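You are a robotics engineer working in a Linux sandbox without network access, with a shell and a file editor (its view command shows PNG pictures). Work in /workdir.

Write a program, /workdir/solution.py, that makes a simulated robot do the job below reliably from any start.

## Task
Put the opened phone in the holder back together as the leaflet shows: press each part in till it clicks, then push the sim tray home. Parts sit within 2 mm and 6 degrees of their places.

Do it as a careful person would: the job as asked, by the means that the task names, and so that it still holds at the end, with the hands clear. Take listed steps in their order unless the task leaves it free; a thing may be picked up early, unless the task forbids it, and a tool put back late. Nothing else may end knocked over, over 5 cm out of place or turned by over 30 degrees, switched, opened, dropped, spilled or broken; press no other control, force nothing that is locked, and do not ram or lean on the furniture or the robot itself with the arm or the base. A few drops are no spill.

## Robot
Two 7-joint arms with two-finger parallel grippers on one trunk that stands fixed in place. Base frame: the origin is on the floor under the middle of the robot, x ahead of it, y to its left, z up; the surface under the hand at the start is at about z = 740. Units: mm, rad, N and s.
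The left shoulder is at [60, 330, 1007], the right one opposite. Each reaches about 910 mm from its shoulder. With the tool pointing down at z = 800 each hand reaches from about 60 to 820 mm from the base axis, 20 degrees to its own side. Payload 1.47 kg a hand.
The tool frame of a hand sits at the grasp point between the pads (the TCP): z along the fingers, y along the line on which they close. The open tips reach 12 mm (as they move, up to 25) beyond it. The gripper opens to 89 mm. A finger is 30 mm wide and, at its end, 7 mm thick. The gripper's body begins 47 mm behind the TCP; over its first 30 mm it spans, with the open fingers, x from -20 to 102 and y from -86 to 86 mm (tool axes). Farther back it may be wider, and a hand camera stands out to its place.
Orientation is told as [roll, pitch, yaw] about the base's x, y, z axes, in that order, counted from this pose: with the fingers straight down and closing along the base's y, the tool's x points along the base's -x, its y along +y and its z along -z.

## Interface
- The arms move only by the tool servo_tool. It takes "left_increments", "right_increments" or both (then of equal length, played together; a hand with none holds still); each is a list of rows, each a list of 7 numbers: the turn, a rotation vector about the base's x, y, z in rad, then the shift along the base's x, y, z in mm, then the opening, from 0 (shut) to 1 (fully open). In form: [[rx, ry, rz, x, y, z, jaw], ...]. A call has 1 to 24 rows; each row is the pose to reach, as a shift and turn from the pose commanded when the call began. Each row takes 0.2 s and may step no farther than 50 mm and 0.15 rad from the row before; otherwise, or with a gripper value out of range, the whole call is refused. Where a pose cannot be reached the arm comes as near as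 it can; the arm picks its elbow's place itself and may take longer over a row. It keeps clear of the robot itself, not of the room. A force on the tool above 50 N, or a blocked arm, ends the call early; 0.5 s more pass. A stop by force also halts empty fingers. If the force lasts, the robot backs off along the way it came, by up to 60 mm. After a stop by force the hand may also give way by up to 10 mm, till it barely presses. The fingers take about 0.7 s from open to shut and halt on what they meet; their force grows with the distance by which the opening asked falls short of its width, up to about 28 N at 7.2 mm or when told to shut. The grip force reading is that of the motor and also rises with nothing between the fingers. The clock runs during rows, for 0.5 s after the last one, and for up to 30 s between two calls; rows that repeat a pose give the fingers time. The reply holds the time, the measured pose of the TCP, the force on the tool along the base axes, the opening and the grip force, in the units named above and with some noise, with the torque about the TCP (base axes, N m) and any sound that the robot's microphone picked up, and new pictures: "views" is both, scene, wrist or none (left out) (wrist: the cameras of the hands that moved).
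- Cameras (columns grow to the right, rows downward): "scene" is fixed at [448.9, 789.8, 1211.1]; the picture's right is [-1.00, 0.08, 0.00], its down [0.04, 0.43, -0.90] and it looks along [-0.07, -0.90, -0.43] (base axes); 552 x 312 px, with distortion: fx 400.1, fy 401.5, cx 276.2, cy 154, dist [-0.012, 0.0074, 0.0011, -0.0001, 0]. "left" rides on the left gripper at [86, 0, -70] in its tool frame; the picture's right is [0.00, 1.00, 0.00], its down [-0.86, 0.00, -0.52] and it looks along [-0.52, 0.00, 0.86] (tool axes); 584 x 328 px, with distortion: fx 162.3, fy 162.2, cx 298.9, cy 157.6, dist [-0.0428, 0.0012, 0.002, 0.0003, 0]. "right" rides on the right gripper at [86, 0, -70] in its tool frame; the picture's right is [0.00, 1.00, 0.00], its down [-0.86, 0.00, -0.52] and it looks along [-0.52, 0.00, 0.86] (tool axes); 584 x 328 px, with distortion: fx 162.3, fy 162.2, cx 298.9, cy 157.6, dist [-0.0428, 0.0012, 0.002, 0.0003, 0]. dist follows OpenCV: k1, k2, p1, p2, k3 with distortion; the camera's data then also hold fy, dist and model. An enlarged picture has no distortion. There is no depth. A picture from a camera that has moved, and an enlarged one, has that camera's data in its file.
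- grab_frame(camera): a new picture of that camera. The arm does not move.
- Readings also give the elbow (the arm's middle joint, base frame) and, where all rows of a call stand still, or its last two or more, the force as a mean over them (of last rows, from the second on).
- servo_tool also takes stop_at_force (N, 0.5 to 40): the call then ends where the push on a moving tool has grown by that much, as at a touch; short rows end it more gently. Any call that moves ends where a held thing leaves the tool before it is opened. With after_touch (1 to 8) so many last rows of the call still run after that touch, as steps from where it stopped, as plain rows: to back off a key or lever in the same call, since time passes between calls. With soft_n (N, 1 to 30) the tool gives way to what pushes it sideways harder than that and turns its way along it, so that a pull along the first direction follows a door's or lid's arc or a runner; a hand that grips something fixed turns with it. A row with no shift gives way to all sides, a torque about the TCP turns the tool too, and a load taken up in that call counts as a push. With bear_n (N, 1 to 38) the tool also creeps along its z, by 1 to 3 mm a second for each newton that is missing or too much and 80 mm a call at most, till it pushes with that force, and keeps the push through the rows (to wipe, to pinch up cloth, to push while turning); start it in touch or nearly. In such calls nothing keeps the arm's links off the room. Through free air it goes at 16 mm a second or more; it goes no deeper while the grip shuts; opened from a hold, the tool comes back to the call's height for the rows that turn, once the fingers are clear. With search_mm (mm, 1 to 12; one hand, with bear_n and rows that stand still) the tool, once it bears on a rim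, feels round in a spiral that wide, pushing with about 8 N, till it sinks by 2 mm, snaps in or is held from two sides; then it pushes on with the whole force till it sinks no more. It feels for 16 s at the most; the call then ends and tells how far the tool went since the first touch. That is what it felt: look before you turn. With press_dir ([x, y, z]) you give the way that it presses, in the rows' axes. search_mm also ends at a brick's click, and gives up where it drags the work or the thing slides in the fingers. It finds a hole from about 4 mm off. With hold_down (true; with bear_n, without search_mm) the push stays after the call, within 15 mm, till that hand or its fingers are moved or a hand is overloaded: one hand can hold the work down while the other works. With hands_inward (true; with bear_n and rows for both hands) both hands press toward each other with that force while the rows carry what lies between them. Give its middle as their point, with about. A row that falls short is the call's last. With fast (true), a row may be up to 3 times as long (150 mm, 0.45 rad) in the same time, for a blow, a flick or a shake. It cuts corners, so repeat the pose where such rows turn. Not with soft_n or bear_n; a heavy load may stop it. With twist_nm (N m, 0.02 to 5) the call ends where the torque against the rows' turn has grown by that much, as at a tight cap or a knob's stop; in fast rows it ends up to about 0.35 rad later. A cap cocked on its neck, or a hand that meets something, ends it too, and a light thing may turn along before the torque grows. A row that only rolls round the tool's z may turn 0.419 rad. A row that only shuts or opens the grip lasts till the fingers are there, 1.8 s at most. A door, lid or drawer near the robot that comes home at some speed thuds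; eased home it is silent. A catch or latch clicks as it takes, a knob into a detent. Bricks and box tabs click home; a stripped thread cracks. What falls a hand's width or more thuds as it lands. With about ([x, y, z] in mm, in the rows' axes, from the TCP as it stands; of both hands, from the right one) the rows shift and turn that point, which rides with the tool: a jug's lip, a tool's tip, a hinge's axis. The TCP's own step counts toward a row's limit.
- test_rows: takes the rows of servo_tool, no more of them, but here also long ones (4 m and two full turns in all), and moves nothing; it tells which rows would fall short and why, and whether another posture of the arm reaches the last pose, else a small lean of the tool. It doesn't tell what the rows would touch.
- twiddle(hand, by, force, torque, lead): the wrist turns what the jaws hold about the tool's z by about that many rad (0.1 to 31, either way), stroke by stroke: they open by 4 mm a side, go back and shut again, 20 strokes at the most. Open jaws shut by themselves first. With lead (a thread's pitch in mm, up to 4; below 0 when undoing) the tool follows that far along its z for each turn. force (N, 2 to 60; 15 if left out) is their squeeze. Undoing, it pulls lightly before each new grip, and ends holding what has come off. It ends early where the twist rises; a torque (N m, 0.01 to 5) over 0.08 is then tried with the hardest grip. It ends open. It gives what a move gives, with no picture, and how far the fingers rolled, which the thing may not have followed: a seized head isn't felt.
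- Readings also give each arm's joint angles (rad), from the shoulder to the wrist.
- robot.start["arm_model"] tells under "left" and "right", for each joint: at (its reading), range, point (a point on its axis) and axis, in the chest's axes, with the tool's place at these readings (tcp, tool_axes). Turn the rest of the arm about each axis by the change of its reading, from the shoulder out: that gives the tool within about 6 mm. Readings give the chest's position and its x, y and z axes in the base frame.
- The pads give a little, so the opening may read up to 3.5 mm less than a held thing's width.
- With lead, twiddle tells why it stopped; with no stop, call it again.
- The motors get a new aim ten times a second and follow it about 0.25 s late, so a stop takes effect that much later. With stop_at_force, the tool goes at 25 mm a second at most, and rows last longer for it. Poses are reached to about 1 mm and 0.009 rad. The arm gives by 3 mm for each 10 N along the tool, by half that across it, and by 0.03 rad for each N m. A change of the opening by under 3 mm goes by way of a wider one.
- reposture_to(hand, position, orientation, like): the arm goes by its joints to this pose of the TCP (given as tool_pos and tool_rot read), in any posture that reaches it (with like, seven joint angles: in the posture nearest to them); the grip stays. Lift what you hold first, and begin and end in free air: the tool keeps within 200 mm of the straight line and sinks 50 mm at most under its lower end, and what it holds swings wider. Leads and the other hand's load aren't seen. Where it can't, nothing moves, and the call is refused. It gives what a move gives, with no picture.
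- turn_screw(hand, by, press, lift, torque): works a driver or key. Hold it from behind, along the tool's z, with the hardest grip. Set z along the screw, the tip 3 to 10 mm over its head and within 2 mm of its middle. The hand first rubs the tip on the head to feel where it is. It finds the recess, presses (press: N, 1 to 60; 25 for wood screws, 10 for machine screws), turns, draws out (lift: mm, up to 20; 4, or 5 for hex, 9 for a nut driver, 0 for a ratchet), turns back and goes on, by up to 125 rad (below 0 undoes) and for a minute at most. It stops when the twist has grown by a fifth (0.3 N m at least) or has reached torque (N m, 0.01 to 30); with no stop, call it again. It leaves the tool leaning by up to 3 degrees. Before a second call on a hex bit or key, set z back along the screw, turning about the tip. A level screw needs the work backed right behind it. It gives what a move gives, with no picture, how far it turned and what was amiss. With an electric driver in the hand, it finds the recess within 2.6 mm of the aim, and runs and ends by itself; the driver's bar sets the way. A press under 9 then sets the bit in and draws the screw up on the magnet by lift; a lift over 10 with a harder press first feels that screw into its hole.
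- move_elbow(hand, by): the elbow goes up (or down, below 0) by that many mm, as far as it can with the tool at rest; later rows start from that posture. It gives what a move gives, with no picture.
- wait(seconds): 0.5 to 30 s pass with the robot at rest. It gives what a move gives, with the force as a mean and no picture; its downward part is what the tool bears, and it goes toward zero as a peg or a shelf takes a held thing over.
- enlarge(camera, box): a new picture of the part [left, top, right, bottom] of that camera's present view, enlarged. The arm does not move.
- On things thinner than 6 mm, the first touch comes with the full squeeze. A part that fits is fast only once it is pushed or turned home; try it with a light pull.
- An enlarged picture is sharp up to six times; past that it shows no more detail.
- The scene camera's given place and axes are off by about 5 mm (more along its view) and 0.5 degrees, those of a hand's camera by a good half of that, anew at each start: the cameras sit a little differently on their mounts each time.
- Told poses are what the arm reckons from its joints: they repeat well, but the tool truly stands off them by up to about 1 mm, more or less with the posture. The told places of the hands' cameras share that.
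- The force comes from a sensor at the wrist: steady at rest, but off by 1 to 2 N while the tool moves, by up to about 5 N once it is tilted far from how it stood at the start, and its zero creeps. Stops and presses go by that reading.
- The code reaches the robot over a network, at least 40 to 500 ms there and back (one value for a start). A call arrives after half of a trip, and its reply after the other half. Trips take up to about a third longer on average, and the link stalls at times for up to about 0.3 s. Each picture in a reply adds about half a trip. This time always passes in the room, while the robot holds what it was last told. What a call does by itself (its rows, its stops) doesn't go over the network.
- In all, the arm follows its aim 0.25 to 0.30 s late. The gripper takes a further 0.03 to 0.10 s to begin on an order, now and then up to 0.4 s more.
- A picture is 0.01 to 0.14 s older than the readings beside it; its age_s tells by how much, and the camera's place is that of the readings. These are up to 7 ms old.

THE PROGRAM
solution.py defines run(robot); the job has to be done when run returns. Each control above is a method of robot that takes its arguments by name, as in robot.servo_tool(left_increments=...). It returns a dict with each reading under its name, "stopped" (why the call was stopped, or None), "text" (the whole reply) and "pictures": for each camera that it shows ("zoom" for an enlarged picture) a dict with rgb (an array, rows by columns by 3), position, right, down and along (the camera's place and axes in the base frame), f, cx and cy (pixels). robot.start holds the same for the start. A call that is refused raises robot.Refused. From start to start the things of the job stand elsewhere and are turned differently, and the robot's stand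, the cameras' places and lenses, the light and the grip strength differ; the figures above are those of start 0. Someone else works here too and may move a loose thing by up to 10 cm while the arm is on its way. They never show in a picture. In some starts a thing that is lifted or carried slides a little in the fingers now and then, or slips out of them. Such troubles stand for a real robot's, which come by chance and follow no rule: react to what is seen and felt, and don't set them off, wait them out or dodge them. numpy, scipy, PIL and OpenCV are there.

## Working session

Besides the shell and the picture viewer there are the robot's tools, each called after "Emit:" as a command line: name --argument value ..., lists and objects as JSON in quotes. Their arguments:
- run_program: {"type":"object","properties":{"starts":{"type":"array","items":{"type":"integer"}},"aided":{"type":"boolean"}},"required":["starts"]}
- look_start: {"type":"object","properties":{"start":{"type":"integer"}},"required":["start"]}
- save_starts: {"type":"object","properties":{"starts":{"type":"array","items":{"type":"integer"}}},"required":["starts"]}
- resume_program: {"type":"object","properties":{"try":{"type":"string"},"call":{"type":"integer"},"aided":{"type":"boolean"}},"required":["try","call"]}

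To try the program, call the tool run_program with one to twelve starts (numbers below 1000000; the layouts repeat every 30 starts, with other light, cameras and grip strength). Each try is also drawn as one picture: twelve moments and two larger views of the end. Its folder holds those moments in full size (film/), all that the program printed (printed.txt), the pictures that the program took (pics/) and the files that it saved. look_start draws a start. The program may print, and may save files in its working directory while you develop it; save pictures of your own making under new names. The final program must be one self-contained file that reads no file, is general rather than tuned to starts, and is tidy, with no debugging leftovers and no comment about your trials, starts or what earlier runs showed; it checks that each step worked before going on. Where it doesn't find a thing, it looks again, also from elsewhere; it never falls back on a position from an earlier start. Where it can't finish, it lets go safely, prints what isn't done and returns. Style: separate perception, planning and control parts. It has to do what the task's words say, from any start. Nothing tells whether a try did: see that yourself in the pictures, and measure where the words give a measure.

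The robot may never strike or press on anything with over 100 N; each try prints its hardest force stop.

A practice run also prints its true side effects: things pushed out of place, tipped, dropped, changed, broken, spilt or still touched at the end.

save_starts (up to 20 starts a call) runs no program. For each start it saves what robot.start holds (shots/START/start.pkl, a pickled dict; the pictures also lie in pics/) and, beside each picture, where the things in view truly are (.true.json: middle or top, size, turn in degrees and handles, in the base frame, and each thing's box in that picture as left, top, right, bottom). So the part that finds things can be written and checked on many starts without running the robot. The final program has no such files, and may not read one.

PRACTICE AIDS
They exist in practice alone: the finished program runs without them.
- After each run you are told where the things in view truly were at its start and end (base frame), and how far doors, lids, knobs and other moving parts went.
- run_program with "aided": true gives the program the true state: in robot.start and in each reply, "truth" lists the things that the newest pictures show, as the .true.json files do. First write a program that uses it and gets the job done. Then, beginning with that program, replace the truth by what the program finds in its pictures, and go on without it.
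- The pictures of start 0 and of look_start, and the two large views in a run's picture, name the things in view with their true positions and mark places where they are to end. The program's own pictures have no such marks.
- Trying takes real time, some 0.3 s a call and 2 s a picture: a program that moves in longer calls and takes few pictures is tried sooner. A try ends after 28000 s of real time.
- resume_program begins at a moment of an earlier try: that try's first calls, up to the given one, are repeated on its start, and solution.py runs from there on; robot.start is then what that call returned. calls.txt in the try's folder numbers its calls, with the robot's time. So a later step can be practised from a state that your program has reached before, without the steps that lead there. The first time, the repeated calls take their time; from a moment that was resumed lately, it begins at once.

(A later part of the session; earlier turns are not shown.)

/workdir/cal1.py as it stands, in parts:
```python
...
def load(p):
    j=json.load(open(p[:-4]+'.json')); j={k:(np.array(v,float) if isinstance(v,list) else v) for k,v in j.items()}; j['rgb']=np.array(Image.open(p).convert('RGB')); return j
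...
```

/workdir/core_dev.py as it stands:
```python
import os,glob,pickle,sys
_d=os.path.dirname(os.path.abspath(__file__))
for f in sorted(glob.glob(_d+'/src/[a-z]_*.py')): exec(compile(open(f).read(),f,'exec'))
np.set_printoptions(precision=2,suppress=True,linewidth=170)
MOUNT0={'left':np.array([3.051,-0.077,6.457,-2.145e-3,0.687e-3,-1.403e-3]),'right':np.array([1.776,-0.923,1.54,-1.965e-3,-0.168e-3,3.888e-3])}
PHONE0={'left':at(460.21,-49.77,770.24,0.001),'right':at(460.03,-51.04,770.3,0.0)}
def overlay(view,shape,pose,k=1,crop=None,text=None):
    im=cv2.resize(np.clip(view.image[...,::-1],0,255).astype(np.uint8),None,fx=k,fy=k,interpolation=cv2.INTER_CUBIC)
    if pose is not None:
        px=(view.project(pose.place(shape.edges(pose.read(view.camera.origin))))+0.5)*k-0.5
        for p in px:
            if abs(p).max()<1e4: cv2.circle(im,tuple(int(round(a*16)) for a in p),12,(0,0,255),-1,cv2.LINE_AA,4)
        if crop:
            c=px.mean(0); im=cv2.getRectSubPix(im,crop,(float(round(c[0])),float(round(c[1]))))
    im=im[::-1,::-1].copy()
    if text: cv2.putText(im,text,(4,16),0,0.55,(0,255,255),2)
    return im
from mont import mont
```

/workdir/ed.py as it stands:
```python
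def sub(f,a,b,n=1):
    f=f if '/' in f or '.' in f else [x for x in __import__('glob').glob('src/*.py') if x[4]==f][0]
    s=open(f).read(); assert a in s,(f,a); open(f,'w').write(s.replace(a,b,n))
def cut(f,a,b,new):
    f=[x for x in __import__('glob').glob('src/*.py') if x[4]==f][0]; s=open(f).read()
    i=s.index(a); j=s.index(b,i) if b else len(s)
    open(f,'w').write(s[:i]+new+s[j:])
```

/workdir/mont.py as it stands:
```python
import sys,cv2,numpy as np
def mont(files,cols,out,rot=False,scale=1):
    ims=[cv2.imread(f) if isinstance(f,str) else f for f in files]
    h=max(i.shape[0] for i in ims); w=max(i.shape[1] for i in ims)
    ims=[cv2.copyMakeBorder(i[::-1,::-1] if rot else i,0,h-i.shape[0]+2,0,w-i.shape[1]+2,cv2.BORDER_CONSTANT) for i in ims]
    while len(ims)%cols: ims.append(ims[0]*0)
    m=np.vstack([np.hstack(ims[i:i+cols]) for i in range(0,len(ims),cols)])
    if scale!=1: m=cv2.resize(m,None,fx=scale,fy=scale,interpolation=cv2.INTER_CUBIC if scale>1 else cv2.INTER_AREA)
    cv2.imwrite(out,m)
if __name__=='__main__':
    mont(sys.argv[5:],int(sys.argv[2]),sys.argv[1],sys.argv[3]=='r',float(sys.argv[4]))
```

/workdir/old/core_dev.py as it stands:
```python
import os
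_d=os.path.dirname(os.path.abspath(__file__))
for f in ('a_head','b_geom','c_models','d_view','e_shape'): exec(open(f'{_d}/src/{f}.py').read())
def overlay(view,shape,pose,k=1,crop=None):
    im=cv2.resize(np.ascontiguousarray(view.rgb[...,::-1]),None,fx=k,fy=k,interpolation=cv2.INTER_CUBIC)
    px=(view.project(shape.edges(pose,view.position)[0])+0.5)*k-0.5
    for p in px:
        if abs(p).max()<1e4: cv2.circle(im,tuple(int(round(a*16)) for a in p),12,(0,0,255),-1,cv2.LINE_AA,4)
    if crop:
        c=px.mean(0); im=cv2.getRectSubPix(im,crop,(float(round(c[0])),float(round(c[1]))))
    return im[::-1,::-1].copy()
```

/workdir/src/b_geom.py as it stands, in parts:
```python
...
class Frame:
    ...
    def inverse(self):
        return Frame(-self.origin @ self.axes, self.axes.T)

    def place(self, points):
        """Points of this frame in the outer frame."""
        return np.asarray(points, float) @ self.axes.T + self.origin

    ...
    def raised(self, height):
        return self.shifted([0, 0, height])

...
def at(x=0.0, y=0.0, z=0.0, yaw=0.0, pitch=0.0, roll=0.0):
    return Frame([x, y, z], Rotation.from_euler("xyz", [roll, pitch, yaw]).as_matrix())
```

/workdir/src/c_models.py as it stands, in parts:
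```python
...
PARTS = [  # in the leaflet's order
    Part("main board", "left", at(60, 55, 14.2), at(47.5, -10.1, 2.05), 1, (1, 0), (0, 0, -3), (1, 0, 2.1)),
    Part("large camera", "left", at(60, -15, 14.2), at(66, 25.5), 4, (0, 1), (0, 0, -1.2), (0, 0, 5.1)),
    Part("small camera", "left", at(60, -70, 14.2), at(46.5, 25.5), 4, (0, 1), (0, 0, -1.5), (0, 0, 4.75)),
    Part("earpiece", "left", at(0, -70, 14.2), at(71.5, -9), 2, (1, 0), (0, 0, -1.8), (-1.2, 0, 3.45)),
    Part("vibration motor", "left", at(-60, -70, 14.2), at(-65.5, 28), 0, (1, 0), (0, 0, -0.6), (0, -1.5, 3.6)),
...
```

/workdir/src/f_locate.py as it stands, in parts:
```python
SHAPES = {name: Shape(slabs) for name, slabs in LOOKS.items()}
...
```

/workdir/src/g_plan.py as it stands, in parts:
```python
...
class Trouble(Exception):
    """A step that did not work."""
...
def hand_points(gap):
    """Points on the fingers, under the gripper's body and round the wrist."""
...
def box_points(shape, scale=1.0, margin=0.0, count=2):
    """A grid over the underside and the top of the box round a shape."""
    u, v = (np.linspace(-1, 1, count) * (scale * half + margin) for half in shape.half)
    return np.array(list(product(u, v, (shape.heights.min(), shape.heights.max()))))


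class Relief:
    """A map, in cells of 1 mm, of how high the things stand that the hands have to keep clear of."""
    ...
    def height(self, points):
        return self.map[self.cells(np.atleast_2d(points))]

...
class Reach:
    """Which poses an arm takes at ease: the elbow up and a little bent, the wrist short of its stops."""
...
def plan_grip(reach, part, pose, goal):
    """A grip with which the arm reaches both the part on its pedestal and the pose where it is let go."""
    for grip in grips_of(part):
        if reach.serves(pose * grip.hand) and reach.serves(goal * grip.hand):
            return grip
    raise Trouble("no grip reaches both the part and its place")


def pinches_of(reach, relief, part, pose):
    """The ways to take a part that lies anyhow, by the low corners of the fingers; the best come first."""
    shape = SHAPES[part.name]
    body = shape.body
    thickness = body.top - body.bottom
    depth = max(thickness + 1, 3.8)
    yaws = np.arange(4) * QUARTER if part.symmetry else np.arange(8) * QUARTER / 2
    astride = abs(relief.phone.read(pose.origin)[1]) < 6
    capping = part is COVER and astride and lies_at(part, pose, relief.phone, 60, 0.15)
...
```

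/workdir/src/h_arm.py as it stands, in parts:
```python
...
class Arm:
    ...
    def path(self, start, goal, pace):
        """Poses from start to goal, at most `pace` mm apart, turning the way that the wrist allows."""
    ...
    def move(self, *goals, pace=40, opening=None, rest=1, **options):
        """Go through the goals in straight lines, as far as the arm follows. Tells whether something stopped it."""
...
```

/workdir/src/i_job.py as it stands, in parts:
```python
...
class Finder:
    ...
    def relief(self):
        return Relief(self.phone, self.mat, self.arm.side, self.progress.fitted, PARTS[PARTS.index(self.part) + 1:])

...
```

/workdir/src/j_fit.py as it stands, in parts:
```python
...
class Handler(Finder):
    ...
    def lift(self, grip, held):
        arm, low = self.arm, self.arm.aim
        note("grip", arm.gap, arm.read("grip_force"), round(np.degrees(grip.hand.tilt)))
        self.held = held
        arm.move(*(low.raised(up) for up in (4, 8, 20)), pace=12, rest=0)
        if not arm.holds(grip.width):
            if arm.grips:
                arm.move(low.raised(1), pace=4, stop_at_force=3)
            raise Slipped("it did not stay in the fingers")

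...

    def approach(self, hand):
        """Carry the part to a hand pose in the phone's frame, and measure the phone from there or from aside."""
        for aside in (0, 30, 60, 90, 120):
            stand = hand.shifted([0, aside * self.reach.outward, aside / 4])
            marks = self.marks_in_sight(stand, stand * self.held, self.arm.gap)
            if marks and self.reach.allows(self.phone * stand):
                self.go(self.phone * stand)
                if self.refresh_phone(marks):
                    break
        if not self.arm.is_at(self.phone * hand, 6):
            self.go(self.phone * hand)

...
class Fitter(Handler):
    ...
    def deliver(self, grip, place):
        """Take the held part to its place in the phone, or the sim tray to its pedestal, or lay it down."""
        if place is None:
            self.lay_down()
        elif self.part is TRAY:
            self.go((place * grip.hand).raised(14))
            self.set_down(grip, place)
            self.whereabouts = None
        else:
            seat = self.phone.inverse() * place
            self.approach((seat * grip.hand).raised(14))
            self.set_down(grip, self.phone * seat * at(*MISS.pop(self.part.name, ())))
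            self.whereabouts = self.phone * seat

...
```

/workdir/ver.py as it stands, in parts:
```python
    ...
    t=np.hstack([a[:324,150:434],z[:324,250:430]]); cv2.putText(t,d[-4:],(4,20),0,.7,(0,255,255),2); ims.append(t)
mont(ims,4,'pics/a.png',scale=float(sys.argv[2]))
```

```bash
cd /workdir && for d in runs/04[2-6]_* runs/04[89]_* runs/05[01679]_* runs/061_* runs/065_*; do [ -f $d/notes.txt ] && awk -v d=$(basename $d) '/^=====/{p=$2} /held thing left/{printf "%s:%s ", d, p} /TROUBLE/{printf "(%s FAIL %s) ", d, p}' $d/notes.txt; done | sed 's/_start/\//g'; echo; cat final.py
```

```text
042/130:cover 044/1: 044/10: 046/12:main 046/12:shield 046/142:loudspeaker 046/142:battery 048/11: 048/3: 048/8: 049/300:main 049/300:main 049/300:main (049/300 FAIL ribbon) (049/300 FAIL shield) 049/301:ribbon 049/301:shield (049/301 FAIL shield) (049/301 FAIL cover) (049/303 FAIL cover) 049/304:battery 049/304:ribbon (049/304 FAIL ribbon) (049/304 FAIL cover) (049/306 FAIL cover) 049/308:vibration 049/308:vibration (049/308 FAIL vibration) 049/308:ribbon (049/308 FAIL ribbon) (049/310 FAIL cover) 049/311:main 049/311:vibration (049/311 FAIL vibration) 049/311:ribbon (049/311 FAIL ribbon) (049/314 FAIL ribbon) (050/402 FAIL cover) (050/403 FAIL ribbon) 050/405:ribbon 050/405:ribbon (050/405 FAIL ribbon) (050/405 FAIL cover) (050/412 FAIL ribbon) (050/417 FAIL ribbon) (050/418 FAIL cover) 050/419:cover (051/439 FAIL ribbon) 056/512:main 056/515:loudspeaker 056/522:loudspeaker 057/523:battery 057/523:shield 057/524:cover 057/526:ribbon 057/526:ribbon (057/526 FAIL ribbon) 057/529:main 057/533:large 057/533:cover 057/534:main 057/534:vibration 059/570:ribbon 061/580:battery 061/581:battery (061/583 FAIL sim) 065/610:shield 065/615:vibration (065/615 FAIL vibration) 065/616:battery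 
"""Builds solution.py from src/ without the development notes."""
import ast, glob, re
text = "".join(open(f).read() for f in sorted(glob.glob("src/[a-y]_*.py")))
text = text.replace(' * at(*MISS.pop(self.part.name, ()))', '')
text = text.replace('MISS = {}\n\n\ndef note(*words):\n    pass\n\n\n', '\n')
tree, lines, drop = ast.parse(text), text.split("\n"), set()
def is_note(n): return isinstance(n, ast.Expr) and isinstance(n.value, ast.Call) and getattr(n.value.func, "id", "") == "note"
for n in ast.walk(tree):
    if is_note(n) or isinstance(n, ast.If) and not n.orelse and all(map(is_note, n.body)):
        drop |= set(range(n.lineno - 1, n.end_lineno))
text = "\n".join(l for i, l in enumerate(lines) if i not in drop)
text = re.sub(r"\n{4,}", "\n\n\n", text)
ast.parse(text)
assert "note(" not in text and "MISS" not in text
open("solution.py", "w").write(text)
print(len(text.split("\n")), "lines; long:", [i + 1 for i, l in enumerate(text.split("\n")) if len(l) > 120])
```

```bash
cd /workdir && python - <<'E'
from ed import *
sub('g','''def pinches_of(reach, relief, part, pose):''','''def plan_low_way(relief, poses, points):
    """A row of poses, with those between its ends brought down till some points of the hand just clear the relief."""
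    around = np.vstack([points + [x, y, 0] for x, y in product((-6, 0, 6), repeat=2)])
    lifts = np.array([np.max(relief.height(pose.place(around)) - pose.place(around)[:, 2]) + 5 for pose in poses])
    lifts[[0, -1]] = 0
    origins = np.array([pose.origin for pose in poses])
    apart = np.linalg.norm((origins[:, None] - origins)[..., :2], axis=2)
    heights = np.max(origins[:, 2] + lifts - 1.5 * np.maximum(apart - 5, 0), axis=1)
    return [pose.raised(height - pose.origin[2]) for pose, height in zip(poses, heights)]


def pinches_of(reach, relief, part, pose):''')
sub('j','''        arm.move(*(low.raised(up) for up in (4, 8, 20)), pace=12, rest=0)''','''        arm.move(*(low.raised(up) for up in ((3, 6) if self.part is MOTOR else (4, 8, 20))), pace=12, rest=0)''')
sub('j','''    def approach(self, hand):''','''    def carry_low(self, goal):
        """Carry the part to a hand pose close over the ground, so that it has not far to fall."""
        arm = self.arm
        points = np.vstack([hand_points(arm.gap), self.held.place(box_points(self.shape, count=3))])
        way = plan_low_way(self.relief(), [arm.aim, *arm.path(arm.aim, goal, 8)], points)
        if arm.move(*way, pace=15):
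            raise Trouble("the hand met something on its way")

    def approach(self, hand):''')
sub('j','''            seat = self.phone.inverse() * place
''','''            seat = self.phone.inverse() * place
            if self.part is MOTOR:  # after a longer fall it would roll away
                self.carry_low((place * grip.hand).raised(14))
''')
E
cat > lw.py <<'E'
from core_dev import *
import matplotlib; matplotlib.use('Agg'); import matplotlib.pyplot as plt
st=pickle.load(open(sorted(glob.glob('shots/*/start.pkl'))[0],'rb')); reach=Reach(st,'left')
class A(Arm):
    def __init__(s): s.reach=reach
fig,ax=plt.subplots(4,1,figsize=(10,9))
for a,(ph,m) in zip(ax,[((510,-100),(514,172,11)),((660,-100),(686,148,-22)),((510,50),(486,273,30)),((560,-150),(565,61,-28))]):
    phone=at(*ph,770.2); mat=at(m[0],m[1],740,np.radians(m[2])); r=Relief(phone,mat,'left',PARTS[:4],PARTS[5:])
    pose=mat*MOTOR.rest; g=plan_grip(reach,MOTOR,pose,phone*MOTOR.seat); held=g.hand.inverse()
    s=(pose*g.hand).raised(6); goal=(phone*MOTOR.seat*g.hand).raised(14)
    pts=np.vstack([hand_points(10),held.place(box_points(SHAPES[MOTOR.name],count=3))])
    way=plan_low_way(r,[s,*A().path(s,goal,8)],pts)
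    P=np.array([(w*held).origin for w in way]); d=np.linalg.norm((P-P[0])[:,:2],axis=1)
    a.plot(d,P[:,2]-740,'.-'); dd=np.linspace(0,1,300); a.plot(dd*d[-1],r.height(P[0]+np.outer(dd,P[-1]-P[0]))-740); a.set_title(f'{ph} lean {np.degrees(g.hand.tilt):.0f} yaw {np.degrees(g.hand.yaw):.0f}',fontsize=8)
plt.tight_layout(); plt.savefig('pics/a.png',dpi=70)
E
python lw.py 2>&1 | tail -3
```

```text
    import matplotlib; matplotlib.use('Agg'); import matplotlib.pyplot as plt
    ^^^^^^^^^^^^^^^^^
ModuleNotFoundError: No module named 'matplotlib'
```

```bash
cd /workdir && ls && diff -r src old/src_064
```

```text
ap.py
cal1.py
cal2.py
cal3.py
core_dev.py
dd.py
devlib.py
dg.sh
ed.py
ex.py
explib.py
final.py
hb.py
hb2.py
ih.py
land.py
lw.py
lz.py
mk.sh
mont.py
oh.pkl
old
part.sh
pb.py
pics
rb.py
runs
sd.py
sh.py
shots
solution.py
src
st.py
start0
t1.py
t10.py
t11.py
t2.py
t3.py
t4.py
t5.py
t6.py
t7.py
t8.py
t9.py
tail_c.py
tail_d.py
tail_drop.py
tail_e.py
tail_flat.py
tail_full.py
tail_m.py
tail_r.py
tail_t.py
tail_u.py
tail_x.py
tr1.py
tr2.py
tr3.py
unused.py
ver.py
Run042: ribbon sometimes turns 10 deg at release and STILL CLICKS (must verify pose after the click); finger drag holds torsion (rotate the finger to rotate the part)
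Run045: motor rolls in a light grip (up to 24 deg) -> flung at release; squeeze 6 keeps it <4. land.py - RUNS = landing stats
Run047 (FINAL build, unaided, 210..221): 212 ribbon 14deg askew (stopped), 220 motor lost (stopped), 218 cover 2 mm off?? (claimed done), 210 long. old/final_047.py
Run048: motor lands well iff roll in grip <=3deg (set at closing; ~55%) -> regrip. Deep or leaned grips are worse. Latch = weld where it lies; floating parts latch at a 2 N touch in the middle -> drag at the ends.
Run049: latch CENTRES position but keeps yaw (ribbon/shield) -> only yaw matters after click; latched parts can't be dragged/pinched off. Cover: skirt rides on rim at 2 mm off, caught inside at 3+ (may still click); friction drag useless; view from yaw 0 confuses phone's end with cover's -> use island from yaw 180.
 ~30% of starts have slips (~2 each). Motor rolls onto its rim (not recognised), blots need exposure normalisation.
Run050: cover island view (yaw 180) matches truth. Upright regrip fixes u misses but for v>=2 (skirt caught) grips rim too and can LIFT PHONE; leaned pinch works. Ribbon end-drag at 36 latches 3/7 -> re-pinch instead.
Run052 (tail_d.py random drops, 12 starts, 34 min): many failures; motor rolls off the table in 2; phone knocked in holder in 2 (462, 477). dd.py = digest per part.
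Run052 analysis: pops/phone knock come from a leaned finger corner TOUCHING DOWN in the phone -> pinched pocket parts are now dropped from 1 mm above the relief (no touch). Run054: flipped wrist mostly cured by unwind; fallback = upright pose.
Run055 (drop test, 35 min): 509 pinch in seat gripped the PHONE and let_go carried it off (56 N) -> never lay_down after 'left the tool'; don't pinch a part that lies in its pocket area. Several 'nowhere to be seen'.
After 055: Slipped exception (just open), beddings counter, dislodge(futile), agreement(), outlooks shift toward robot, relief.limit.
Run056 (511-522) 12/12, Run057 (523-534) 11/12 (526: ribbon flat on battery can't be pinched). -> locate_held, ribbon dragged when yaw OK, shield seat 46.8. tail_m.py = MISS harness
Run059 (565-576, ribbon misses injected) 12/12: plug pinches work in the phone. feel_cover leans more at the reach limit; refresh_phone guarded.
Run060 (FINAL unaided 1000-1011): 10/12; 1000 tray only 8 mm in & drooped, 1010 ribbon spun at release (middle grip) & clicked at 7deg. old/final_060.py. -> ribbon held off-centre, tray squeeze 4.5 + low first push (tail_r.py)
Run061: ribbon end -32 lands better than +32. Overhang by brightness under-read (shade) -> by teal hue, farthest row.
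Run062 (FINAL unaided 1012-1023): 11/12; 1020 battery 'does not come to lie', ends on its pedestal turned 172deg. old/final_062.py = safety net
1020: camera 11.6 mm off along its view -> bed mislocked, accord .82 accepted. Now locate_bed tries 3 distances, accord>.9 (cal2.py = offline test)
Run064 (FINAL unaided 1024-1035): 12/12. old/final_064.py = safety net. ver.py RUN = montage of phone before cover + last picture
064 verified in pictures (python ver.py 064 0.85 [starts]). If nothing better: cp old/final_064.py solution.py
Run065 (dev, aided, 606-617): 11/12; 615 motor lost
diff -r src/g_plan.py old/src_064/g_plan.py
248,258d247
< def plan_low_way(relief, poses, points):
<     """A row of poses, with those between its ends brought down till some points of the hand just clear the relief."""
<     around = np.vstack([points + [x, y, 0] for x, y in product((-6, 0, 6), repeat=2)])
<     lifts = np.array([np.max(relief.height(pose.place(around)) - pose.place(around)[:, 2]) + 5 for pose in poses])
<     lifts[[0, -1]] = 0
<     origins = np.array([pose.origin for pose in poses])
<     apart = np.linalg.norm((origins[:, None] - origins)[..., :2], axis=2)
<     heights = np.max(origins[:, 2] + lifts - 1.5 * np.maximum(apart - 5, 0), axis=1)
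<     return [pose.raised(height - pose.origin[2]) for pose, height in zip(poses, heights)]
< 
< 
diff -r src/j_fit.py old/src_064/j_fit.py
44c44
<         arm.move(*(low.raised(up) for up in ((3, 6) if self.part is MOTOR else (4, 8, 20))), pace=12, rest=0)
---
>         arm.move(*(low.raised(up) for up in (4, 8, 20)), pace=12, rest=0)
85,92d84
<     def carry_low(self, goal):
<         """Carry the part to a hand pose close over the ground, so that it has not far to fall."""
<         arm = self.arm
<         points = np.vstack([hand_points(arm.gap), self.held.place(box_points(self.shape, count=3))])
<         way = plan_low_way(self.relief(), [arm.aim, *arm.path(arm.aim, goal, 8)], points)
<         if arm.move(*way, pace=15):
<             raise Trouble("the hand met something on its way")
< 
288,289d279
<             if self.part is MOTOR:  # after a longer fall it would roll away
<                 self.carry_low((place * grip.hand).raised(14))
```

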